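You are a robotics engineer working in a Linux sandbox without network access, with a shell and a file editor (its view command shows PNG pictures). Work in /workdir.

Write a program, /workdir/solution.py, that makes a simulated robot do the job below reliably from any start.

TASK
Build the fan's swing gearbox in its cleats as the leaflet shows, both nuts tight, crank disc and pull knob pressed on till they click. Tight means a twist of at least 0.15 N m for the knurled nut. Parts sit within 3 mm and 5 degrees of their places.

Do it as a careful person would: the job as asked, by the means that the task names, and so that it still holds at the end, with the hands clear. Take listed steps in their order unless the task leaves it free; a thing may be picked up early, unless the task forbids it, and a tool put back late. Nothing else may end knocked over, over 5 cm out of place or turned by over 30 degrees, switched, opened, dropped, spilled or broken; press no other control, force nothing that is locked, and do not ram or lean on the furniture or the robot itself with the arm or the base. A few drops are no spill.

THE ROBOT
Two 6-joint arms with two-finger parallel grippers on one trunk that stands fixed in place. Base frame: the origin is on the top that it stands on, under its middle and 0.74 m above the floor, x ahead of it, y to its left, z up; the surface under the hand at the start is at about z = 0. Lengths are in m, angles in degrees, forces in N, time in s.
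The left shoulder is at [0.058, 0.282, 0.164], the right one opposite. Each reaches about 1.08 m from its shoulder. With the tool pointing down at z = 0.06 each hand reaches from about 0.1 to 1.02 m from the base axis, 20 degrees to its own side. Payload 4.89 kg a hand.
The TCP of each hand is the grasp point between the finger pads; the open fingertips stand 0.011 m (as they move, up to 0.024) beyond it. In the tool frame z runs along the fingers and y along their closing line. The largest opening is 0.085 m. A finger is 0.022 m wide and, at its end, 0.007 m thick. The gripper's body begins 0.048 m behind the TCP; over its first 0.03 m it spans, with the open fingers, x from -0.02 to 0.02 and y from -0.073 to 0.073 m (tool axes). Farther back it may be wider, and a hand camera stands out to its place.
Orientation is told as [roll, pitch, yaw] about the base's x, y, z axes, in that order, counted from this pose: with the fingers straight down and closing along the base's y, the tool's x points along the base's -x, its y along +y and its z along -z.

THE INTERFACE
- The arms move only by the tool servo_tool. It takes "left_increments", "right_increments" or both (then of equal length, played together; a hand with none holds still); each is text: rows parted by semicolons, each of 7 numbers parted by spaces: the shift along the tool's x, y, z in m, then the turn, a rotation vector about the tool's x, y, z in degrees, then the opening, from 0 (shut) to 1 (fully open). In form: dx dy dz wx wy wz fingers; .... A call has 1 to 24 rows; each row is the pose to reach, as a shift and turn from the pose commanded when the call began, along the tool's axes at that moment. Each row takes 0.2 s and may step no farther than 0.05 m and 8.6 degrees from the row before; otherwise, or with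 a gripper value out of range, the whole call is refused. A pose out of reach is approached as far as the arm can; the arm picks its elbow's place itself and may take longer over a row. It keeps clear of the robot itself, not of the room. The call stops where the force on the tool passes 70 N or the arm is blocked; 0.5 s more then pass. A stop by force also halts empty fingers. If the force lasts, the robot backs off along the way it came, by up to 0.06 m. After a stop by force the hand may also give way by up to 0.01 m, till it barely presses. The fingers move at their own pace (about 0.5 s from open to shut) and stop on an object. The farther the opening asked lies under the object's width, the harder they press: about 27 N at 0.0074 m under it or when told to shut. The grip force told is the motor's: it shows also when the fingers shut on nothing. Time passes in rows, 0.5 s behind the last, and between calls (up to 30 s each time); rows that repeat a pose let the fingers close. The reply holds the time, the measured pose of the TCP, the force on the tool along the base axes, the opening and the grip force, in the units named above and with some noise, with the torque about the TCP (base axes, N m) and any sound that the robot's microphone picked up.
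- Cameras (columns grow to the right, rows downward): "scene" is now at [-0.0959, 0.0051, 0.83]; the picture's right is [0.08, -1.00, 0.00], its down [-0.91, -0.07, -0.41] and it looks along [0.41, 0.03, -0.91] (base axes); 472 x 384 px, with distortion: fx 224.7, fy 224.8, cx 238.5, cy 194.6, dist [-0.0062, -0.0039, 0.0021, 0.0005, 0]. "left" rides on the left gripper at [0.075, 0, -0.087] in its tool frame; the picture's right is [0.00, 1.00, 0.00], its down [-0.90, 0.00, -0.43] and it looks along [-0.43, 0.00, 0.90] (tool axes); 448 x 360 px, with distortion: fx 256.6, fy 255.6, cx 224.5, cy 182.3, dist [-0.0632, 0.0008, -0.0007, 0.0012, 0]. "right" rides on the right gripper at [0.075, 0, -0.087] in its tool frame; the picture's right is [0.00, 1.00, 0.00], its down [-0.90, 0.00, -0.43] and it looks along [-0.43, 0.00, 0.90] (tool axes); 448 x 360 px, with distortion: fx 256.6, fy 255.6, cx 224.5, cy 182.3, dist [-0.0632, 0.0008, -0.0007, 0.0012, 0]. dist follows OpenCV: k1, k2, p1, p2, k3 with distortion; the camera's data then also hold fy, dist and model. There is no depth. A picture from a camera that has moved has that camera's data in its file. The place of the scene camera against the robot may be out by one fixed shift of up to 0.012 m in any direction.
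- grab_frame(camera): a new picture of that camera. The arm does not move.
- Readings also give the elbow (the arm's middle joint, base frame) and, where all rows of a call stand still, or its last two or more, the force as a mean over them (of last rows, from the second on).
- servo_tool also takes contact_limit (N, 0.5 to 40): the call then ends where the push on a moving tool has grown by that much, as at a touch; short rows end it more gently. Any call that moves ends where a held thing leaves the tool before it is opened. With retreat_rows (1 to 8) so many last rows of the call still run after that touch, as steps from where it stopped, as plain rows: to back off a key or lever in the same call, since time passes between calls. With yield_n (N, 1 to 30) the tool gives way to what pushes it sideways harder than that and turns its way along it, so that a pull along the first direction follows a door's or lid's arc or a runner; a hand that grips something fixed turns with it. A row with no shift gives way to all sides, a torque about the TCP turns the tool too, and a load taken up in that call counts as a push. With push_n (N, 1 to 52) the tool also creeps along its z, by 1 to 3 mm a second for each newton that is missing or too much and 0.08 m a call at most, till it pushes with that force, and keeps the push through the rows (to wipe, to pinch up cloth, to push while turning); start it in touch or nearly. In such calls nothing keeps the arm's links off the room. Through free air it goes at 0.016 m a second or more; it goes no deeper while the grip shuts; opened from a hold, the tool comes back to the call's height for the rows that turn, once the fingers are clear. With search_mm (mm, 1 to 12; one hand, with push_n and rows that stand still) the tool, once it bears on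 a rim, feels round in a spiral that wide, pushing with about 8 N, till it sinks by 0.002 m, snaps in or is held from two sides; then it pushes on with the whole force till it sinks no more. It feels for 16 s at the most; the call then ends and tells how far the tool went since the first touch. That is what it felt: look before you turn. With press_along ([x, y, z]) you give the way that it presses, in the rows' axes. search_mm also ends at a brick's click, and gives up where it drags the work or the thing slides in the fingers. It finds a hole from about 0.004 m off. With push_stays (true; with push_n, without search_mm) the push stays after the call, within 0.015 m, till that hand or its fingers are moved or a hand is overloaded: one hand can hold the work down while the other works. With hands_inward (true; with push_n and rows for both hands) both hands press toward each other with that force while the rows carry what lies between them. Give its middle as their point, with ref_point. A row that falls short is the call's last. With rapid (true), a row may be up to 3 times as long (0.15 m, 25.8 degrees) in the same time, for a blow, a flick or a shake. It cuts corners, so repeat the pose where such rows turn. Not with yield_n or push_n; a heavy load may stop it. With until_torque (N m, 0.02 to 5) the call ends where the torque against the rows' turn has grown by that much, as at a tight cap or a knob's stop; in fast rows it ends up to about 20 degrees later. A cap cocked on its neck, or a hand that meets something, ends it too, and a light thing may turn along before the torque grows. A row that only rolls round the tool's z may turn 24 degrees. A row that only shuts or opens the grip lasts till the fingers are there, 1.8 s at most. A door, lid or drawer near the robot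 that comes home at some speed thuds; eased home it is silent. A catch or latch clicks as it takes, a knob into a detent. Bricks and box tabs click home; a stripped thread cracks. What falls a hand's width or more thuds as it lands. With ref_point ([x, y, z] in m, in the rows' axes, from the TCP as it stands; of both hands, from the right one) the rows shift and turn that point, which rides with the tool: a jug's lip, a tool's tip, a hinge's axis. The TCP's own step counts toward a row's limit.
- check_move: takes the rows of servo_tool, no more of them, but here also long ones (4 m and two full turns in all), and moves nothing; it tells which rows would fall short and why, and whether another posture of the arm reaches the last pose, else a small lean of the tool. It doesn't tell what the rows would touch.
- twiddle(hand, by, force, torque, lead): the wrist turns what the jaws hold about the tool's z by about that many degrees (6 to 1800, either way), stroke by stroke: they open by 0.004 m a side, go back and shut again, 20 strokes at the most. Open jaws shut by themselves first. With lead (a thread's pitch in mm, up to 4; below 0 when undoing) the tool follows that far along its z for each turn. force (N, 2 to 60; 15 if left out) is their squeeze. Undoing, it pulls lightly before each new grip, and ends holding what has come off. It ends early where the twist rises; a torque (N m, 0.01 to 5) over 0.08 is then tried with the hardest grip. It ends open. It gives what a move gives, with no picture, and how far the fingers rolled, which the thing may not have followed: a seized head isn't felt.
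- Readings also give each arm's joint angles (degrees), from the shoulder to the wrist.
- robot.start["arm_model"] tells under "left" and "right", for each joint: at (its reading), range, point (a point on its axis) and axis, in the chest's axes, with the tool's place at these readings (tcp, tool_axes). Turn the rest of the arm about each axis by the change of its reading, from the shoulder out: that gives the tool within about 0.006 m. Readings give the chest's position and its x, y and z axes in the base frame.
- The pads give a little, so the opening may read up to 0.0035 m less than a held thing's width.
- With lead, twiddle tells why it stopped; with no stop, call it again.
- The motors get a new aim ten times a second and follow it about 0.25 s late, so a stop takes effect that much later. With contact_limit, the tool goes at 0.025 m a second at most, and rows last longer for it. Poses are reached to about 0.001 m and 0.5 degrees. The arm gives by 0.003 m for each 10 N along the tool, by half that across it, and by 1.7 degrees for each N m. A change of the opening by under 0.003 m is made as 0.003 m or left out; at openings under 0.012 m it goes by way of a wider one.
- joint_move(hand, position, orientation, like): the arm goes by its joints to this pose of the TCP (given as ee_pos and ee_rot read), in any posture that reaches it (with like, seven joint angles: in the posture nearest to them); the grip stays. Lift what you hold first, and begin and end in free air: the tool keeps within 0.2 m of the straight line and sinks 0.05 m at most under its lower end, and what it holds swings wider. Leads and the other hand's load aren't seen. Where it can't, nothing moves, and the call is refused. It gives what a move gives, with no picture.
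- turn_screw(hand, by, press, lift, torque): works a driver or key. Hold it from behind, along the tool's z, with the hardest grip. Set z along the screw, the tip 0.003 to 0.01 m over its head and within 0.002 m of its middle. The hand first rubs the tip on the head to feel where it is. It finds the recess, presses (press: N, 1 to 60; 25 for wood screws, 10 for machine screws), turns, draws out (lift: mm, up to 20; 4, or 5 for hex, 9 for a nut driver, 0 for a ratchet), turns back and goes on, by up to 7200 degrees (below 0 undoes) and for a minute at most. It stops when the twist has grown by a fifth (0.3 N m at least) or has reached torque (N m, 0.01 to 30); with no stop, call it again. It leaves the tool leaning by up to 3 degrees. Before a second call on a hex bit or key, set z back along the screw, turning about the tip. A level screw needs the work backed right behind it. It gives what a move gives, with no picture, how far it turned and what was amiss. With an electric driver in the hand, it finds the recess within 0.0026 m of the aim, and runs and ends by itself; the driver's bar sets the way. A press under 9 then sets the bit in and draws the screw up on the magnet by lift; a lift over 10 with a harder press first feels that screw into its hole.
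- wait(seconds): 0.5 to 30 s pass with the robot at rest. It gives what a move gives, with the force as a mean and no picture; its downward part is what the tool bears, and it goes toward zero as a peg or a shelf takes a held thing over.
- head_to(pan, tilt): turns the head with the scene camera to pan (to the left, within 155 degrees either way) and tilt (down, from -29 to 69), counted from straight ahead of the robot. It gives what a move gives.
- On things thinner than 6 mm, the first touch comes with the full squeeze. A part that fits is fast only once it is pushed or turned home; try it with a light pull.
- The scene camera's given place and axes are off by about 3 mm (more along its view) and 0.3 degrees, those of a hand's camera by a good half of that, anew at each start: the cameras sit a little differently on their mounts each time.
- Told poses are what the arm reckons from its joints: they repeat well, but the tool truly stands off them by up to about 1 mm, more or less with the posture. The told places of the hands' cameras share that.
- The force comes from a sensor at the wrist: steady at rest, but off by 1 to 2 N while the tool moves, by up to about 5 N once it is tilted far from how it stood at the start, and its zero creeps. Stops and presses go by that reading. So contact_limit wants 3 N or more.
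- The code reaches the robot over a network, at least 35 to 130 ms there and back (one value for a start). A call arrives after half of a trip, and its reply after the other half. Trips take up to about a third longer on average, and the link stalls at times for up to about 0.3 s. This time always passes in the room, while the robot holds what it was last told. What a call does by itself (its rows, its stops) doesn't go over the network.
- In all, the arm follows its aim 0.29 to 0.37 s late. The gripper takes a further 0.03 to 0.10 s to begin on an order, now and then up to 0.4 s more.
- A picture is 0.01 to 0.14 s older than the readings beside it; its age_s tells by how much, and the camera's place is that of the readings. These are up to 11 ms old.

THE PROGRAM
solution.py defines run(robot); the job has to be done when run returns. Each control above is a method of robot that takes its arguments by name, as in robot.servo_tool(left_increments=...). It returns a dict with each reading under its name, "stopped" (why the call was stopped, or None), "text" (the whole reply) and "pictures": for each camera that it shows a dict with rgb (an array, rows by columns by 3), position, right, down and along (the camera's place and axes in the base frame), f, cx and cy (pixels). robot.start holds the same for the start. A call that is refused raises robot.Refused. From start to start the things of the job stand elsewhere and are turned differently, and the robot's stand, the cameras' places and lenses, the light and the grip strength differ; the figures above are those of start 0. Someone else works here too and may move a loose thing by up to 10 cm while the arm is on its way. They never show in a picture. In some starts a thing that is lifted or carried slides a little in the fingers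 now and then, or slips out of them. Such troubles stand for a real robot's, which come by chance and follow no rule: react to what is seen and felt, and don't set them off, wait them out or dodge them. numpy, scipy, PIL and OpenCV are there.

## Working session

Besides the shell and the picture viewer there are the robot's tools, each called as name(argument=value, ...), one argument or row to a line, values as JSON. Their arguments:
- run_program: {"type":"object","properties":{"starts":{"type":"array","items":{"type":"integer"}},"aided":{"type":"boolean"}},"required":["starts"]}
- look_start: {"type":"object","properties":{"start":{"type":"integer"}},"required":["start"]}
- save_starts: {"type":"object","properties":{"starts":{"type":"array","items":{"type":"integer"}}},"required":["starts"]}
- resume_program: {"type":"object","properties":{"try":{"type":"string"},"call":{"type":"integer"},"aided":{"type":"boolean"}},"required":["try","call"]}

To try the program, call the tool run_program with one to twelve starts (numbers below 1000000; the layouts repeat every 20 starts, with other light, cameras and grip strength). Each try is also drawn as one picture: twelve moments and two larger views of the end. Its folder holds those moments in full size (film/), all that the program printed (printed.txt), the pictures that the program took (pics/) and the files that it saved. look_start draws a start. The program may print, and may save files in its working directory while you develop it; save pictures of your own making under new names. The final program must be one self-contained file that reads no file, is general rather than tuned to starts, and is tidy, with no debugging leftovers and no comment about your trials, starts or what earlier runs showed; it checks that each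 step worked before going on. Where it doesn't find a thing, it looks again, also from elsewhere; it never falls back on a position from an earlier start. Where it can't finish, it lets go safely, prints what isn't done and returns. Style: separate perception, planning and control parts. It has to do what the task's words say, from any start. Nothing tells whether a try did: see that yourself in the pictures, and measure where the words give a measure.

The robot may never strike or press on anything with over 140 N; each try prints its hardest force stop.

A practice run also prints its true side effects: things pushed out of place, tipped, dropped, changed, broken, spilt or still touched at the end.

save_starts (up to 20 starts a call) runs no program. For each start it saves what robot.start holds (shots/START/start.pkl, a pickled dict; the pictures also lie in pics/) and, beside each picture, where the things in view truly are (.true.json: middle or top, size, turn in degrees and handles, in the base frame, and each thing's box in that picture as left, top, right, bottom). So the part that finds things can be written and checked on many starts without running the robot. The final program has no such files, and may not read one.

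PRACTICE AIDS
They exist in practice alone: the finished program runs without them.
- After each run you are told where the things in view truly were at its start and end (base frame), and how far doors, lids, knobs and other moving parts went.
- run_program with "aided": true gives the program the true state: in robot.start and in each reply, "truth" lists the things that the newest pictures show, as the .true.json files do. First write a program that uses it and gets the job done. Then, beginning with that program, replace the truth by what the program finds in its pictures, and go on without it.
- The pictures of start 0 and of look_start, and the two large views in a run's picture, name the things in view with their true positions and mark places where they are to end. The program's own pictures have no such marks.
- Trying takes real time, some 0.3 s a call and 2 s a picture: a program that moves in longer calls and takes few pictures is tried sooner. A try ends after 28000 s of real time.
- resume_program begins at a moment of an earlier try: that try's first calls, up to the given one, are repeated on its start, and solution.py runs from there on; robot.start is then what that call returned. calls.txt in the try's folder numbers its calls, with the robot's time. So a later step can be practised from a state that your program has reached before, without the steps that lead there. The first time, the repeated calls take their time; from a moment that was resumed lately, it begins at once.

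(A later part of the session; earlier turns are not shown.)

```bash
cd /workdir; cat dev/src/4_planning.py dev/src/5_control.py
```

```text
# ======================================================================================================================
# Planning
# ======================================================================================================================

HEADROOM = 10.0       # kept over the tallest thing in travel
PICK_SPARE = 12.0     # by which the fingers are wider than a part when they go for it
RELEASE_SPARE = 5.0   # and when they let it go
MIN_CLEARANCE = 0.6
MAX_YAW = 140.0
ROW_TURN = 7.4
SHIFTS = (0, -4, 4, -7, 7)  # of the fingers along their width, where there is no room to take a part in the middle
APPROACH = 25.0       # the last stretch of the way to a part, along the fingers


def between(start, goal, step):
    """Tool poses up to the goal in steps that a row allows. The wrist never turns the back way round."""
    (lean0, yaw0), (lean1, yaw1) = (lean_and_yaw(pose.R @ FINGERS_DOWN) for pose in (start, goal))
    angle = np.hypot(np.linalg.norm(lean1 - lean0), yaw1 - yaw0)
    count = max(1, int(np.ceil(max(np.linalg.norm(goal.p - start.p) / step, angle / ROW_TURN) - 1e-6)))
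    return [Pose(tool_axes(yaw0 + t * (yaw1 - yaw0), lean0 + t * (lean1 - lean0)), start.p + t * (goal.p - start.p))
            for t in np.arange(1, count + 1) / count]


def routes(start, goal, hanging, floor):
    """Ways up, across and down on which the hanging points stay over the floor: straight, then wider of the robot."""
    level = floor - min((hanging @ pose.R[2]).min() for pose in [start, *between(start, goal, np.inf)])
    first, last = (pose.at_height(max(pose.p[2], level)) for pose in (start, goal))
    yield [first, last, goal]
    across = between(first, last, 20)
    for wider in (60, 120):
        yield [first, across[len(across) // 2].shifted([wider, 0, 0]), last, goal]


def view_poses(target, yaw, distance, floor, leans):
    """Tool poses that point the fingers, and so the camera, at a target: for each lean, away from the robot."""
    for lean in leans:
        axes = tool_axes(yaw, (0, lean, 0))
        pose = Pose(axes, target - axes[:, 2] * distance)
        too_low = floor - pose(hand(FULLY_OPEN).corners)[:, 2].min()
        yield pose.shifted(max(too_low, 0) * axes[:, 2] / axes[2, 2])


class Clutter:
    """The things near a place that the hand must keep off."""

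    def __init__(self, bodies, place, level):
        points = np.vstack([body.pose(body.shape.skin) for body in bodies])
        self.points, self.level = points[np.linalg.norm(points[:, :2] - place[:2], axis=1) < 130], level

    def clearance(self, tool, *openings):
        """How far the hand stays off the things, up to 5 mm; below zero if it meets one, or the board."""
        if min(tool(hand(opening).corners)[:, 2].min() for opening in openings) < self.level + 0.5:
            return -np.inf
        local = tool.inverse()(self.points)
        return min(hand(opening).distance(local).min(initial=5.0) for opening in openings)


@dataclass(frozen=True, eq=False)
class Grasp:
    """A way to take a part and put it somewhere: the tool's pose at the pick and the part's pose at the end."""
    grip: Grip
    pick: Pose
    hold: Pose
    spare: float
    cost: float
    goal: Pose = None

    @property
    def put(self):
        return self.goal @ self.hold.inverse()


def closing_lines(body, grip):
    """The directions, not too steep, in which the fingers can close on a part."""
    axes = body.pose.R
    if grip.across is not None:
        lines = np.outer(BOTH, axes @ heading(grip.across))
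    else:
        level = unit(np.cross(UP if body.pose.tilt > 4 else [1, 0, 0], axes[:, 2]))
        lines = [turn(*axes[:, 2] * angle) @ level for angle in range(0, 360, 15)]
    return [line for line in lines if abs(line[2]) < 0.72 and abs(wrapped(bearing(line) - 90)) <= MAX_YAW]


def holding_poses(body, grip, leans=(0,), shifts=(0,), depth=None):
    """Tool poses that hold a part, each with its cost. The fingers lean about the line on which they close."""
    pads = body.pose(grip.pads)
    for line, lean, shift in itertools.product(closing_lines(body, grip), leans, shifts):
        yaw, slant = wrapped(bearing(line) - 90), np.degrees(np.arcsin(line[2]))
        straight = tool_axes(yaw, heading(yaw) * slant)
        axes = turn(*line * lean) @ straight
        tips = pads + (depth or grip.depth) * axes[:, 2] + shift * heading(yaw)
        tips -= straight[:, 2] * max(0, body.bottom + 1.2 + 11 * abs(axes[2, 0]) - tips[2])
        aside, _, beyond = (tips - pads) @ axes
        if abs(aside) < 7.5 and beyond > 0:
            cost = abs(yaw) / 90 + abs(aside) / 3 + np.hypot(lean, slant) / 10 + max(0, grip.depth - 1 - beyond)
            yield Pose(axes, tips - axes[:, 2] * fingertip(grip.width)), cost


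def backed_off(tool, distance=APPROACH):
    return tool @ placed(z=-distance)


def picks(bench, body, grip, poses, least=MIN_CLEARANCE):
    """The grasps, still without a goal, at those of the holding poses that the fingers have room for and can get to."""
    others, itself = (Clutter(bodies, body.pose.p, bench.level) for bodies in (bench.bodies(without=body), [body]))
    for pose, cost in poses:
        if itself.clearance(pose, grip.width + 2) < 0.3:
            continue
        way = [backed_off(pose, APPROACH / 2), backed_off(pose), backed_off(pose).shifted(15 * UP)]
        cost += 4 * sum(shift < 4 and angle < 20 for shift, angle in map(pose.off, bench.missed))
        for spare, penalty in ((min(PICK_SPARE, FULLY_OPEN - grip.width - 2), 0), (RELEASE_SPARE, 2), (3, 5)):
            room = others.clearance(pose, grip.width, grip.width + spare)
            if room >= least and all(clutter.clearance(passed, grip.width + spare) >= least
                                     for clutter in (others, itself) for passed in way):
                cost += penalty + (5 - room) / 2 + 8 * max(0, MIN_CLEARANCE - room)
                yield Grasp(grip, pose, pose.inverse() @ body.pose, spare, cost)
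                break


def fitting_grasps(bench, step):
    """The upright grasps that have room both where the part is and on its seat, the best first.

    A part that would fit either way round stays the way round that it is laid out.
    """
    part, body, seat = step.part, bench.loose[step], bench.seat(step)
    if body.pose.tilt > 4:
        return []
    at_seat, width = Clutter(bench.bodies(without=body), seat.p, bench.level), part.grip.width
    lies = body.pose.yaw - seat.yaw
    yaws = [lies - wrapped(lies, part.period)] if part.period else lies + np.arange(0, 360, 15)
    grasps, rooms = [], {}
    poses = holding_poses(body, part.grip, shifts=(0, -3.5, 3.5))
    for pick, yaw in itertools.product(picks(bench, body, part.grip, poses), yaws):
        grasp = replace(pick, goal=seat @ placed(yaw=yaw))
        key = put_yaw, _ = round(tool_yaw(grasp.put)), round(grasp.hold.p[0])
        if abs(put_yaw) <= MAX_YAW and key not in rooms:
            rooms[key] = at_seat.clearance(grasp.put, width, width + RELEASE_SPARE)
        if rooms.get(key, -1) >= MIN_CLEARANCE:
            swing = abs(put_yaw - tool_yaw(grasp.pick))
            grasps.append(replace(grasp, cost=grasp.cost + (5 - rooms[key]) + abs(put_yaw) / 180 + swing / 40))
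    return sorted(grasps, key=lambda grasp: grasp.cost)


def free_spots(bench, near, radius, without=None):
    """Bare places on the board, well apart: those roomy enough for a part and the fingers, the nearest first."""
    spots = bench.spots(20, margin=radius + 25)
    room = np.min([np.linalg.norm(spots[:, None, :2] - body.pose(body.shape.corners)[:, :2], axis=2).min(axis=1)
                   if body.shape.radius < 30 else body.distance(spots + 3 * UP)
                   for body in bench.bodies(without)], axis=0)
    chosen = []
    for spot in sorted(spots[room > radius + 28], key=lambda spot: gap(spot, near)):
        if all(gap(spot, other) > 35 for other in chosen):
            chosen.append(spot)
    return chosen


def turnings(bench, step, tool, side):
    """The ways in which a tool may turn a loose part: its new axes, the swing wanted after that, and a cost.

    The part is to end upright and turned as on its seat; one that is upside down is first laid on its side. Failing
    that, it stays as it lies, with its top to that side from which the arm can best lean to it.
    """
    pose, period = bench.loose[step].pose, step.part.period
    if pose.tilt < 150:
        righted = [turn(*-lean_and_yaw(pose.R)[0]) @ pose.R]
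    else:
        righted = [axes for axes in (turn(*tool.R[:, 1] * s * 90) @ pose.R for s in BOTH) if axes[2, 2] > -0.1]
    for axes in righted:
        yield axes, wrapped(bench.seat(step).yaw - lean_and_yaw(axes)[1], period) if period else 0, 0
    if not pose.upright:
        yield pose.R, wrapped(side * 90 - bearing(pose.R[:, 2])), 14


def moving_picks(bench, body, grips, count=200):
    """The best of the grasps, still without a goal, that do to move a part: leaning, shallow or tight if need be."""
    leans = (0, -15, 15, -25, 25) if body.pose.upright else range(-60, 61, 10)
    found = []
    for rank, grip in enumerate(grips):
        poses = [entry for depth in (grip.depth, 1.5) for entry in holding_poses(body, grip, leans, SHIFTS, depth)]
        poses.sort(key=lambda entry: entry[1])
        found += [replace(pick, cost=pick.cost + rank / 2)
                  for pick in itertools.islice(picks(bench, body, grip, poses, least=-1.5), count)]
    return sorted(found, key=lambda pick: pick.cost)


def moving_grasps(bench, step, spots, side):
    """Grasps that set a part down at one of the spots, which lie to one side of the case; the best first."""
    part, body = step.part, bench.loose[step]
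    clutters = [Clutter(bench.bodies(without=body), spot, bench.level) for spot in spots]
    options = []
    for pick in moving_picks(bench, body, part.grips):
        for axes, wanted, cost in turnings(bench, step, pick.pick, side):
            put = Pose(axes @ pick.hold.R.T, np.zeros(3))
            yaw, cost = tool_yaw(put), cost + pick.cost + (180 - put.tilt) / 10
            swings = [np.clip(yaw + wanted, -MAX_YAW, MAX_YAW) - yaw]
            swings += [] if put.tilt > 170 else list(np.arange(-135, 136, 45) - yaw)
            options += [(cost + place + abs(swing - wanted) / 90, pick, axes, swing, place)
                        for swing in swings for place in range(len(spots))]
    for _, pick, axes, swing, place in sorted(options, key=lambda option: option[0]):
        grasp = replace(pick, goal=placed(*spots[place]) @ part.shape.resting(turn(z=swing) @ axes))
        release = grasp.put.shifted((0 if grasp.put.tilt > 150 else 5) * UP)  # A leaning finger may touch down first.
        if clutters[place].clearance(release, pick.grip.width, pick.grip.width + PICK_SPARE) >= MIN_CLEARANCE:
            yield grasp


# ======================================================================================================================
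# Control
# ======================================================================================================================

MAX_ROWS = 24


def tool_pose(reply, side):
    axes = Rotation.from_euler("xyz", reply[f"{side}_ee_rot"], degrees=True).as_matrix() @ FINGERS_DOWN
    return Pose(axes, np.array(reply[f"{side}_ee_pos"], float) * 1000)


class Arm:
    """One arm with its camera. `aim` is the pose last commanded, `pose` the one last measured."""

    def __init__(self, robot, side):
        self.robot, self.side = robot, side
        self.sign = 1 if side == "left" else -1
        self.clicked = False
        self.read(robot.start)
        self.aim, self.opening = self.pose, min(self.width, FULLY_OPEN)
        self.links = Linkage(robot.start["arm_model"][side], 1000 * np.array(robot.start["chest position"]))
        self.camera = Camera(robot.start["pictures"][side], self.pose)

    def read(self, reply):
        self.pose = tool_pose(reply, self.side)
        self.width = reply[f"{self.side}_gripper_width"] * 1000
        self.force = np.array(reply[f"{self.side}_force"], float)
        self.wrist = reply[f"{self.side}_joint angles"][-1]
        self.clicked |= bool(re.search(r"^heard:.*(snap|click)", reply["text"], re.MULTILINE))
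        return reply.get("stopped")

    def rows(self, poses):
        steps = [self.aim.inverse() @ pose for pose in poses]
        rows = [[*step.p / 1000, *rotation_vector(step.R), self.opening / FULLY_OPEN] for step in steps]
        return {f"{self.side}_increments": ";".join(" ".join(f"{value:.6f}" for value in row) for row in rows)}

    def reaches(self, *poses):
        """Whether the arm can go through these poses in straight lines."""
        corners = [pose for a, b in zip((self.aim, *poses), poses)
                   for pose in (between(a, b, 1e6)[len(between(a, b, 1e6)) // 2], b)]
        try:
            return "every row is in reach" in self.robot.check_move(**self.rows(corners))["text"]
        except self.robot.Refused:
            return False

    def play(self, poses, **options):
        """Plays the poses as rows and tells why the arm stopped, if it did."""
        for first in range(0, len(poses), MAX_ROWS):
            start, goal = self.aim, poses[first:first + MAX_ROWS][-1]
            stopped = self.read(self.robot.servo_tool(**self.rows(poses[first:first + MAX_ROWS]), **options))
            self.aim = goal
            if stopped and "row's line" in stopped:
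                way = unit(goal.p - start.p)
                self.aim = Pose(goal.R, start.p + way * (way @ (self.pose.p - start.p)))
            shift, angle = self.pose.off(self.aim)
            if shift > 4 or angle > 2:
                self.aim = self.pose
            if stopped:
                return stopped
        return None

    def move(self, *goals, step=40.0, rest=1, **options):
        poses = [pose for a, b in zip((self.aim, *goals), goals) for pose in between(a, b, step)]
        return self.play(poses + poses[-1:] * rest, **options)

    def set_fingers(self, opening):
        self.opening = float(np.clip(opening, 0, FULLY_OPEN))
        self.play([self.aim])

    def settle(self, goal, point=(0, 0, 0)):
        """Goes to the goal and trims the aim, in the steps that the motors take, till a point of the tool is right."""
        if self.move(goal):
            return False
        for _ in range(4):
            twist = np.round(rotation_vector(goal.R @ self.pose.R.T) * 1.4) / 2
            shift = np.round((goal(point) - Pose(turn(*twist) @ self.pose.R, self.pose.p)(point)) * 0.85)
            if not twist.any() and not shift.any():
                break
            self.move(Pose(turn(*twist) @ self.aim.R, self.aim.p + shift))
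        return True

    def descend(self, depth, limit, step=1.0):
        """Goes straight down and tells whether something stopped it with a push of `limit`."""
        return bool(self.move(self.aim.shifted(-depth * UP), step=step, contact_limit=limit))

    def rise(self, height, step=5.0):
        return self.move(self.aim.shifted(height * UP), step=step, rest=0)

    def twiddle(self, by, lead, torque, opening):
        """Turns what is between the jaws, then opens them and unwinds the wrist.

        Gives how far the jaws rolled and the twist that stopped them.
        """
        wrist = self.wrist
        reply = self.robot.twiddle(hand=self.side, by=by, force=15, torque=torque, lead=lead)
        stopped = self.read(reply) or ""
        self.aim, wound = self.pose, self.sign * (self.wrist - wrist)
        self.set_fingers(opening)
        self.play([self.aim @ placed(yaw=roll) for roll in np.linspace(0, wound, int(abs(wound) / ROW_TURN) + 2)[1:]])
        told = re.search(r"([\d.]+) N m", stopped)
        twist = torque if "torque asked for" in stopped else float(told.group(1)) if told else 0.0
        return abs(float(reply.get("fingers rolled", 0))), twist

    def look(self, board):
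        picture = self.robot.grab_frame(camera=self.side)["pictures"][self.side]
        return View(picture, self.camera, self.pose.p, self.width, board)
```

```bash
cd /workdir; cat dev/src/6_job.py; cat dev/wrap.py; cat dev/build.sh; ps aux | grep bench_drops | head
```

```text
# ======================================================================================================================
# The job
# ======================================================================================================================

NUT_PITCH = 0.8
NUT_TORQUE = 0.25   # N m aimed at
NUT_TIGHT = 0.19    # N m that will do, with a margin over what is asked
MAX_SLIDE = 2.2     # in the fingers, beyond which a part is set down and taken anew
TRIES = 10
FEELING = [(0, 0), (0, 0), (1, 0), (-1, 0), (0, 1), (0, -1), (2, 1), (-2, -1), (-1, 2), (1, -2), (2, -1), (-2, 1)]


class Builder:
    """Works through the leaflet, one arm at a time; the other waits over its end of the board."""

    def __init__(self, robot):
        self.arms = [Arm(robot, "left"), Arm(robot, "right")]
        self.arm = None
        self.bench = None
        self.frames = {}    # for each arm, where it reckons the cleats to be
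        self.held = None    # the load of the working arm
        self.done = []

    # ---- Getting about

    @property
    def floor(self):
        return self.bench.top + HEADROOM

    def route(self, goal):
        """A way to the goal, over everything, that the arm can go; None if there is none."""
        arm, hanging = self.arm, hand(round(min(self.arm.width, FULLY_OPEN))).corners
        if self.held:
            hanging = np.vstack([hanging, self.held.pose(self.held.shape.corners)])
        for way in routes(arm.aim, goal, hanging, self.floor):
            if all(self.bench.has_room(pose, arm.links.elbow(pose)) for pose in way[1:]) and arm.reaches(*way):
                return way
        return None

    def travel(self, goal):
        way = self.route(goal)
        return way is not None and not self.arm.move(*way, step=20 if self.held else 40)

    def open_to(self, opening):
        """Sets the empty fingers, high enough for their tips, which come forward as they close."""
        too_low = self.floor - self.arm.aim(hand(round(opening)).corners)[:, 2].min()
        if too_low > 2:
            self.arm.rise(too_low, step=20)
        self.arm.set_fingers(opening)

    def park(self):
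        side = self.bench.cleats.pose.p[1] + self.arm.sign * 300
        if not any(self.travel(Pose(tool_axes(0), np.array([x, side, 300.0]))) for x in (430, 480, 380)):
            raise Unfinished(f"the {self.arm.side} arm cannot get out of the way")

    def use(self, arm):
        if arm is not self.arm:
            if self.arm:
                self.park()
            self.arm = arm
            self.bench.shift_to(self.frames.get(arm, self.bench.cleats.pose))

    @property
    def other_arm(self):
        return self.arms[self.arm is self.arms[0]]

    def arms_for(self, place):
        """Both arms, first the one on whose side a place lies."""
        return self.arms if place[1] > self.bench.case.pose.p[1] else self.arms[::-1]

    # ---- Looking

    def look(self):
        return self.arm.look(self.bench.spots(8))

    def look_at(self, target, yaws, distance=55, leans=(0, 15, 30)):
        """Pictures of a target from those of the yaws that the arm can reach."""
        if self.arm.opening < FULLY_OPEN:
            self.arm.set_fingers(FULLY_OPEN)
        yaws = sorted(yaws, reverse=tool_yaw(self.arm.aim) > 0)
        return [self.look() for yaw in yaws
                if any(self.travel(pose) for pose in view_poses(target, yaw, distance, self.floor, leans))]

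    def survey(self, distance=170):
        """Pictures of the working arm's half of the board."""
        frame, views = self.bench.cleats.pose, []
        toward = self.arm.sign * np.sign(frame.R[1, 0])
        for x, y, yaw in ((70, 50, 0), (100, 160, -30), (210, 140, 40), (225, 45, 0), (160, 40, -60)):
            views += self.look_at(frame([toward * x, y, 0]), [yaw * self.arm.sign], distance, (8, 20, 30))
        return views

    def find_bench(self):
        """Looks down from high up, farther and farther out, till the case shows."""
        table, views = grid(placed(z=20), (150, 600), (-280, 280), 8), []
        for arm in self.arms:
            arm.set_fingers(FULLY_OPEN)
        for x, y in ((300, 220), (450, 130), (300, 60), (520, 300)):
            for arm in self.arms:
                aside = Pose(tool_axes(0), np.array([430, arm.sign * 290, max(320, arm.pose.p[2])]))
                if arm.reaches(aside):
                    arm.move(aside)
            for arm in self.arms:
                aside, pose = arm.aim, Pose(tool_axes(0, (0, 15, 0)), np.array([x, arm.sign * y, 310.0]))
                if arm.reaches(pose) and not arm.move(pose):
                    views.append(arm.look(table))
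                    arm.move(aside)
            pose = find_case(views) if views else None
            if pose:
                return Bench(pose)
        raise Unfinished("the case was not found")

    def feel_board(self):
        """The board's height, by a touch of the shut fingers on a bare spot."""
        arm, bench = self.arm, self.bench
        self.open_to(0)
        for spot in free_spots(bench, bench.case.pose([0, 0, 0]) + [60, arm.sign * 30, 0], 15):
            if self.travel(Pose(tool_axes(0), spot + (fingertip(0) + 40) * UP)):
                touched = arm.descend(34, 5, step=3) or arm.descend(12, 4, step=0.7)
                height = arm.pose.p[2] - fingertip(0)
                arm.rise(70, step=20)
                if touched and abs(height - bench.level) < 3:
                    return height
        raise Unfinished("the board is not where it seemed")

    def prepare(self):
        """Finds the case and the parts, and calibrates each arm with its camera."""
        self.bench = bench = self.find_bench()
        for arm in self.arms[::-1]:
            self.use(arm)
            views = self.look_at(bench.case.pose([0, 0, 15]), (-70, 0, 70), 90)
            views += self.look_at(bench.case.pose([0, 0, 15]), (0,), 105, (22,))
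            bench.shift_to(calibrate(views, bench.case.pose))
            wide = self.survey()
            bench.shift_to(calibrate(views + wide, bench.case.pose))
            bench.discover(wide)
            self.frames[arm] = calibrate(views + wide, bench.case.pose, self.feel_board())
            bench.shift_to(self.frames[arm])
            bench.before = views, bench.case.pose

    def measure(self, step, arm):
        """Measures a loose part from close by, and notes what has moved around it. None if the arm gets no view."""
        self.use(arm)
        views = self.look_at(self.bench.loose[step].centre, (-50, 0, 50))
        if len(views) < 2:
            return None
        found = self.bench.confirm(views, step) is not None
        self.bench.discover(views)
        return found and step in self.bench.loose

    def locate(self, step):
        """Finds and measures the step's part, searching ever more closely if it is not where it was."""
        bench, surveys = self.bench, 0
        if bench.is_lost(step):
            place = np.array([*bench.dropped[step][:2], bench.level + 15])
            self.use(self.arms_for(place)[0])
            bench.discover(self.look_at(place, (-75, -25, 25, 75)) or [self.look()], step)
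        for _ in range(16):
            if step in bench.loose:
                near, far = self.arms_for(bench.loose[step].centre)
                found = self.measure(step, near)
                if found or (found is None and self.measure(step, far)):
                    return
            elif surveys < 6:
                if surveys % 2:
                    self.use(self.other_arm)
                if surveys == 2:
                    bench.dropped.setdefault(step, bench.seat(step).p)
                bench.discover(self.survey((170, 140, 115)[surveys // 2]), step if surveys >= 2 else None)
                surveys += 1
        raise Unfinished(f"the {step.part.name} was not found")

    def shows_seated(self, step, proud, yaws):
        """Looks at the case and notes where the step's part is. True if on its seat, or at most `proud` over it."""
        bench = self.bench
        views = self.look_at(bench.case.pose([0, 0, 25]), yaws)
        if not views:
            raise Unfinished("the case cannot be looked at")
        bench.loose.pop(step, None)
        bench.fitted.pop(step, None)
        bench.follow_case(views)
        body, seat = bench.on_seat(views, step), bench.seat(step)
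        if body is None:
            bench.dropped.setdefault(step, seat.p)
            return False
        shift, angle = body.pose.off(seat.at_height(min(body.pose.p[2], seat.p[2] + proud)))
        right = shift < 2.2 and angle < 4.5
        (bench.fitted if right else bench.loose)[step] = body
        if right:
            bench.before = views, bench.case.pose
        return right

    def sits(self, step, proud=0.0):
        """Whether the part is seen on its seat, at a first look or at a second one from other sides."""
        return any(self.shows_seated(step, proud, yaws) for yaws in ((-50, 0, 50), (-80, -25, 25, 80)))

    # ---- Handling

    def first_in_reach(self, grasps):
        """The first of the grasps whose pick and put the working arm reaches."""
        known = {}

        def in_reach(pose):
            key = tuple(np.round([*pose.p / 10, *pose.R[:2].ravel() * 10]))
            if key not in known:
                known[key] = self.route(pose) is not None
            return known[key]

        return next((grasp for grasp in grasps if in_reach(grasp.pick) and in_reach(grasp.put)), None)

    def holds(self):
        return self.held.grip.fits(self.arm.width)

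    def let_go(self, opening):
        self.arm.set_fingers(opening)
        self.held = None
        self.arm.rise(12, step=3)
        self.arm.rise(max(0, self.floor + fingertip(0) - self.arm.pose.p[2]), step=20)

    def still_there(self, step):
        """A last look from over the part, since it may have been moved while the arm was on its way."""
        views, known = [self.look()], self.bench.loose[step]
        others = self.bench.bodies(without=known)
        body = Body(known.shape, known.pose)
        fit(views, [body], (1, 1, 0.1, 0, 0, 1), others)
        return edge_support(views, body, others) > 0.3 and gap(body.pose.p, known.pose.p) < 2.5 \
            and not has_gone(views, step.part, known)

    def take(self, step, grasp, wary=True):
        """Takes the part and lifts it. False if it was not there to be taken, or did not stay in the fingers."""
        arm, bench, body, grip = self.arm, self.bench, self.bench.loose[step], grasp.grip
        opening = grip.width + grasp.spare
        self.open_to(opening)
        near = backed_off(grasp.pick)
        above = near.shifted(max(1, self.floor - near(hand(round(opening)).corners)[:, 2].min()) * UP)
        if not self.travel(above) or (wary and not self.still_there(step)):
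            return False
        touched = arm.move(near, backed_off(grasp.pick, 1), step=3, contact_limit=6)
        if touched or not arm.settle(grasp.pick, grasp.hold.p):
            bench.missed.append(grasp.pick)
            arm.move(near, step=5)
            self.let_go(opening)
            return False
        hold = arm.pose.inverse() @ body.pose
        arm.set_fingers(grip.width - 9)
        if not grip.fits(arm.width):
            bench.missed.append(grasp.pick)
            self.let_go(max(arm.width + RELEASE_SPARE, opening))
            return False
        if grip.across is not None:  # Flat faces square up between the pads.
            hold = Pose(grasp.hold.R, hold.p)
        self.held = Load(self.look(), step, grip, hold.shifted([0, -hold(grip.pads)[1], 0]))
        del bench.loose[step]
        bench.dropped.pop(step, None)
        return not arm.rise(12, step=3) and not arm.move(arm.aim.shifted(15 * UP)) and self.holds()

    def holds_well(self):
        """Whether the part still sits in the fingers about as it was gripped."""
        return self.holds() and self.held.follow(self.look()) and np.linalg.norm(self.held.slid) < MAX_SLIDE

    def lower(self, step, goal):
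        """Lowers the held part onto its seat, feeling round where it does not go in at once."""
        arm, part = self.arm, step.part
        rest = goal.shifted(part.proud * UP)
        over = part.lead - part.proud + 3
        if not self.holds_well() or not self.travel(rest.shifted((over + 8) * UP) @ self.held.pose.inverse()):
            return False
        for x, y in FEELING:
            if not self.holds_well():
                return False
            hold = self.held.pose
            arm.settle(rest.shifted([x, y, over]) @ hold.inverse(), hold.p)
            unloaded = arm.force[2]
            arm.descend(over + 1.5, part.push, step=0.7 if over < 22 else 1.5)
            left = arm.pose(hold.p)[2] - rest.p[2]
            if left < 1.3 and arm.force[2] - unloaded < part.push:
                return self.holds()
            arm.move(arm.aim.at_height(arm.pose.p[2] + over + 2 - left), step=3)
        return False

    def set_down(self, step, goal):
        """Sets the held part down on the board by touch."""
        arm, hold = self.arm, self.held.pose
        if not self.travel(goal.shifted(25 * UP) @ hold.inverse()) or not self.holds():
            return False
        arm.descend(15, 5, step=3) or arm.descend(18, 4)
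        self.bench.loose[step] = Body(step.part.shape, goal)
        if arm.aim.tilt < 150 or not goal.upright:  # Let go like that, it may well topple.
            self.bench.dropped[step] = goal.p
        self.let_go(self.held.grip.width + PICK_SPARE)
        return True

    def put_aside(self, step):
        """Frees the hand, or notes where the part has left it."""
        arm, bench, shape = self.arm, self.bench, step.part.shape
        if self.held and self.holds():
            pose = arm.pose @ self.held.pose
            axes = turn(z=pose.yaw) if pose.tilt < 40 else pose.R
            spots = free_spots(bench, pose.p + [80, arm.sign * 40, 0], shape.radius)
            if any(self.holds() and self.set_down(step, placed(*spot) @ shape.resting(axes)) for spot in spots):
                return
            if self.holds():
                raise Unfinished(f"there is no place to set the {step.part.name} down")
        if self.held:
            bench.dropped[step] = (arm.pose @ self.held.pose)(shape.centre)
            self.let_go(max(arm.width, self.held.grip.width) + RELEASE_SPARE)

    def move_away(self, step, side):
        """Moves a loose part to a free spot on one side of the case. False if the working arm has no way to do so."""
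        bench, body = self.bench, self.bench.loose[step]
        spots = free_spots(bench, bench.case.pose.p + [90, side * 70, 0], body.shape.radius, without=body)
        spots = [spot for spot in spots if self.arms_for(spot)[0].sign == side][:3]
        grasp = self.first_in_reach(moving_grasps(bench, step, spots, side)) if spots else None
        if grasp and not (self.take(step, grasp) and self.set_down(step, grasp.goal)):
            self.put_aside(step)
        return grasp is not None

    def rearrange(self, step):
        """Makes way for a part that cannot go straight to its seat: moves it to a free spot, or else a neighbour."""
        bench, arm, place = self.bench, self.arm, self.bench.loose[step].centre
        seated = Body(step.part.shape, bench.seat(step))
        side = arm.sign if any(self.route(pose) for pose, _ in holding_poses(seated, step.part.grip)) else -arm.sign
        if self.move_away(step, side):
            return
        near = sorted((gap(body.centre, place) - body.shape.radius, LEAFLET.index(other))
                      for other, body in bench.loose.items() if other is not step)
        options = [(LEAFLET[index], arm) for distance, index in near if distance < 50]
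        for other, mover in options + [(step, self.other_arm)]:
            if other in bench.loose and self.measure(other, mover) and self.move_away(other, side):
                if bench.is_lost(other):
                    self.locate(other)
                return
        if step in bench.loose:
            raise Unfinished(f"the {step.part.name} cannot be taken where it lies")

    # ---- Fastening

    def tighten(self, step):
        """Runs a nut down till it stops against the torque; one that binds early is backed off and started anew."""
        arm, part, seat = self.arm, step.part, self.bench.seat(step)
        width, proud = part.grip.width, self.bench.fitted[step].pose.p[2] - seat.p[2]
        self.open_to(width + PICK_SPARE)
        nut = self.bench.fitted[step]
        grasps = sorted(picks(self.bench, nut, part.grip, holding_poses(nut, part.grip)), key=lambda pick: pick.cost)
        pose = next((grasp.pick for grasp in grasps if self.travel(grasp.pick.shifted(25 * UP))), None)
        tight = False
        if pose and not arm.descend(24, 6, step=3):
            for _ in range(8):
                arm.settle(Pose(pose.R, seat(part.grip.pads) + (proud + fingertip(width) - part.grip.depth) * UP))
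                rolled, twist = arm.twiddle(1080, NUT_PITCH, NUT_TORQUE, width + 8)
                proud = max(0.0, proud - rolled / 360 * NUT_PITCH)
                tight = twist >= NUT_TIGHT
                if tight and proud < 2.5:
                    break
                if tight:
                    arm.twiddle(-(part.proud - proud) / NUT_PITCH * 360 - 90, -NUT_PITCH, 2 * NUT_TORQUE, width + 8)
                    proud, tight = part.proud, False
        self.let_go(width + PICK_SPARE)
        return tight

    def press(self, most):
        """Presses down by short steps till a part clicks, or the push reaches `most`."""
        arm, unloaded = self.arm, self.arm.force[2]
        for _ in range(int(most / 5) + 3):
            if arm.clicked or arm.force[2] - unloaded > most:
                break
            arm.move(arm.aim.shifted(-2 * UP), step=1)
        arm.move(arm.aim.at_height(arm.pose.p[2]), step=2)

    def press_on_top(self, step):
        """Presses a part home with the shut fingertips, beside the crank pin where there is one."""
        arm = self.arm
        top = self.bench.seat(step)([-4, 0, 13.8] if step.part is CRANK_DISC else [0, 0, 30])
        self.open_to(0)
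        if self.travel(Pose(tool_axes(wrapped(self.bench.case.pose.yaw + 90, 180)), top + (fingertip(0) + 12) * UP)):
            if arm.descend(14, 5):
                self.press(40)
            arm.rise(30)
        return arm.clicked

    # ---- The steps

    def bring(self, step, wary):
        """One try at bringing a measured part to its seat. A snap fit is pressed before the fingers let it go."""
        part = step.part
        grasp = self.first_in_reach(fitting_grasps(self.bench, step))
        if grasp is None:
            self.rearrange(step)
        elif self.take(step, grasp, wary) and self.lower(step, grasp.goal):
            if part.fastening == "snap":
                self.press(22)
            self.bench.loose[step] = Body(part.shape, self.bench.seat(step))
            self.let_go(part.grip.width + RELEASE_SPARE)
        else:
            self.put_aside(step)

    def seat_part(self, step):
        """Brings the part to its seat, again and again till it is seen to sit there."""
        bench, part = self.bench, step.part
        for attempt in range(TRIES):
            if not bench.is_near_seat(step):
                self.locate(step)
            self.arm.clicked = False
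            self.bring(step, wary=attempt < TRIES / 2)
            if (bench.is_near_seat(step) or bench.is_lost(step)) and self.sits(step, part.proud):
                return
            if self.arm.clicked and part.fastening == "snap":
                raise Unfinished(f"the {part.name} has clicked but does not sit right")
        raise Unfinished(f"the {part.name} would not go on")

    def fasten(self, step):
        """Makes a seated part fast, if it is one that is and has not clicked yet."""
        part = step.part
        if not part.fastening or (part.fastening == "snap" and self.arm.clicked):
            return
        make_fast = self.tighten if part.fastening == "thread" else self.press_on_top
        if not any(make_fast(step) for _ in range(3)):
            raise Unfinished(f"the {part.name} could not be made fast")
        if not self.sits(step):
            raise Unfinished(f"the {part.name} is fast but does not sit right")

    def build(self):
        self.prepare()
        for step in LEAFLET:
            self.seat_part(step)
            self.fasten(step)
            self.done.append(step)
            print(f"{step.part.name}: fitted")

    def withdraw(self):
        """Leaves the hands empty and clear of the work."""
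        if self.held:
            self.put_aside(self.held.step)
        if self.arm:
            self.park()


def run(robot):
    builder = Builder(robot)
    for stage in (builder.build, builder.withdraw):
        try:
            stage()
        except (Unfinished, robot.Refused) as trouble:
            print(f"Stopped: {trouble}.")
    left = [step.part.name for step in LEAFLET if step not in builder.done]
    print("Not done: " + ", ".join(left) + "." if left else "The gearbox is built.")


# ---- development wrapper (logs pictures and truth)
import pickle as _pk, time as _tm
np.set_printoptions(precision=1,suppress=True,linewidth=200)
_L=open('log.txt','w')
def _say(*a): print('%4.0f v%03d'%(_R.last['t'],_R.n-1),*a,file=_L,flush=True)
def _bs():
    b=_B.bench; f=lambda x:x and (x.pose.R,x.pose.p)
    return b and dict(cleats=f(b.cleats),case=f(b.case),cradle=f(b.cradle),loose={LEAFLET.index(k):f(v) for k,v in b.loose.items()},fitted={LEAFLET.index(k):f(v) for k,v in b.fitted.items()})
class _Log:
    def __init__(s,r): s._r=r; s.start=r.start; s.Refused=r.Refused; s.n=0; s.last=r.start; s.truth=[]; s.calls=0; _pk.dump(r.start,open('start.pkl','wb'))
    def __getattr__(s,name):
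        f=getattr(s._r,name)
        def call(**kw):
            s.calls+=1
            rep=f(**kw)
            if name=='grab_frame':
                c=kw['camera']; s.truth=rep.get('truth') or []
                _pk.dump({'pic':rep['pictures'][c],'side':c,'pos':s.last[c+'_ee_pos'],'rot':s.last[c+'_ee_rot'],'w':s.last[c+'_gripper_width'],'truth':s.truth,'t':s.last['t'],'call':s.calls,'mount':[(a.camera.mount.R,a.camera.mount.p) for a in _B.arms if a.side==c][0],'bench':_bs(),'held':_B.held and (_B.held.pose.R,_B.held.pose.p)},open('v%03d.pkl'%s.n,'wb')); s.n+=1
            elif 'left_ee_pos' in rep:
                s.last=rep
                ex=[l[:150] for l in rep['text'].split('\n') if not l.startswith(('t:','left','right','chest','head','strokes')) and 'changed by as much as was asked' not in l]
                if ex: _say('   >>',name,s.calls,ex)
            return rep
        return call
def _tr(name,near):
    T=[t for t in _R.truth if name in t['name']]
    if not T: return ''
    t=min(T,key=lambda t:np.hypot(*(np.array(t['centre'][:2])*1000-near[:2])))
    return ' TRUE %s z%d yaw %d tilt %d'%([round(v*1000) for v in t['centre'][:2]],round(t['foot_top_z'][0]*1000),t['yaw'],t['tilt'])
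def _ps(p): return '%s yaw %.1f tilt %.1f'%(p.p,p.yaw,p.tilt)
def _hook(owner,name,after):
    f=owner[name] if isinstance(owner,dict) else getattr(owner,name)
    def g(*a,**k):
        r=f(*a,**k); after(r,*a,**k); return r
    if isinstance(owner,dict): owner[name]=g
    else: setattr(owner,name,g)
def _q(views,b,col,others): return 'e%.2f c%.2f b%.2f'%(edge_support(views,b,others),colour_share(views,col,b.pose(b.shape.core)[None])[0],bare_share(views,b.surroundings()[None])[0])
_hook(globals(),'calibrate',lambda r,v,*a:len(a)>1 and _say('calib',_ps(r),'was z %.1f'%a[0].p[2],(v[0].camera.told.inverse()@v[0].camera.mount).p,len(v)))
_known={}
def _disc(r,s,v):
    global _known
    now={st.part.name.split()[-1]+str(LEAFLET.index(st)):b for st,b in s.loose.items()}
    new={k:b.pose.p[:2].round().astype(int).tolist()+([round(b.pose.tilt)] if b.pose.tilt>5 else []) for k,b in now.items() if _known.get(k) is not b}; gone=[k for k in _known if k not in now]
    if new or gone or len(v)>3: _say('discover',new,'gone',gone)
_d0=Bench.discover
def _d(s,v,lost=None):
    global _known; _known={st.part.name.split()[-1]+str(LEAFLET.index(st)):b for st,b in s.loose.items()}; _d0(s,v,lost); _disc(None,s,v)
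Bench.discover=_d
def _sk(r,s,g):
    for b in r: _say('  perched',s.part.name,b.centre,'tilt %.0f yaw %.0f e%.2f m%.2f merit %.2f %d'%(b.pose.tilt,b.pose.yaw,s.support(b),s.match(b),*s.rate(b,True)),s.can_perch(b),_tr(s.part.name,b.centre))
_hook(Seeker,'perched',_sk)
_hook(Bench,'confirm',lambda r,s,v,st:_say('confirm',st.part.name,len(v),r and _ps(r.pose)+' '+_q(v,r,st.part.colour,s.bodies())+_tr(st.part.name,r.pose.p)))
_hook(Bench,'on_seat',lambda r,s,v,st:_say('misfit',st.part.name,r and '%s %.1fdeg e%.2f c%.2f'%((s.seat(st).inverse()@r.pose).p,r.pose.off(s.seat(st))[1],edge_support(v,r,s.bodies()),colour_share(v,st.part.colour,r.core[None])[0]),'case',(s.cleats.pose.inverse()@s.case.pose).p[:2],'%.1f'%wrapped(s.case.pose.yaw-s.cleats.pose.yaw,180),_tr(st.part.name,s.seat(st).p)))
def _fo(r,s,v):
    p,w=s.contrasts(v,s.slid[None]); w=(w&s.shown)[0]
    _say('  slid',r,'%.2f'%(np.linalg.norm(s.slid)*np.sign(s.slid[2])),'m%.2f'%np.corrcoef(p[0,w],s.pattern[0,w])[0,1],'est',_ps(v.tool@s.pose),_tr(s.step.part.name,v.tool.p))
_hook(Load,'follow',_fo)
_hook(Load,'__init__',lambda r,s,v,st,g,h:_say('  load d',s.gripped.p-h.p,rotation_vector(s.gripped.R@h.R.T),'e%.2f'%edge_support([v],Body(s.shape,v.tool@s.gripped)),'est',_ps(v.tool@s.pose),_tr(st.part.name,v.tool.p)))
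_hook(Builder,'take',lambda r,s,st,g,w=0:_say('take',r,st.part.name,'yaw %.0f -> %.0f'%(tool_yaw(g.pick),tool_yaw(g.put)),'lean %.0f -> %.0f'%(180-g.pick.tilt,180-g.put.tilt),'hold',g.hold.p,'grip %g/%g sp %g cost %.1f'%(g.grip.width,g.grip.height,g.spare,g.cost),'w %.1f'%s.arm.width,'call',_R.calls))
_hook(Arm,'descend',lambda r,s,d,l,step=1:l>=8 and _B.held and _say('  descend',r,'foot',(_B.bench.case.pose.inverse()@s.pose@_B.held.pose).p,'F',s.force))
for _n in('lower','rearrange','put_aside','press_on_top','tighten','still_there','set_down'): _hook(Builder,_n,lambda r,s,*a,_n=_n:(r is not True or _n=='press_on_top') and _say(_n,r,'call',_R.calls))
_hook(Builder,'fasten',lambda r,s,st:_say('built',st.part.name,'call',_R.calls))
_init=Builder.__init__
def _i(s,r):
    global _B; _B=s; _init(s,r)
Builder.__init__=_i
_run=run
def run(robot):
    global _R; _R=_Log(robot); t=_tm.time(); c=_tm.process_time()
    import io,contextlib
    out=io.StringIO()
    with contextlib.redirect_stdout(out): _run(_R)
    _say(out.getvalue().replace(': fitted\n',', ')); print(out.getvalue().split('fitted\n')[-1],'real %.0f cpu %.0f'%(_tm.time()-t,_tm.process_time()-c))
cd /workdir; if [ "$1" = clean ]; then cat dev/src/*.py > solution.py; else cat dev/src/*.py dev/wrap.py > solution.py; fi; python -m py_compile solution.py && (python -m pyflakes solution.py 2>/dev/null | head -5; true)
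agent    10399  0.0  0.0   4320  2688 ?        S    02:35   0:00 grep bench_drops
```

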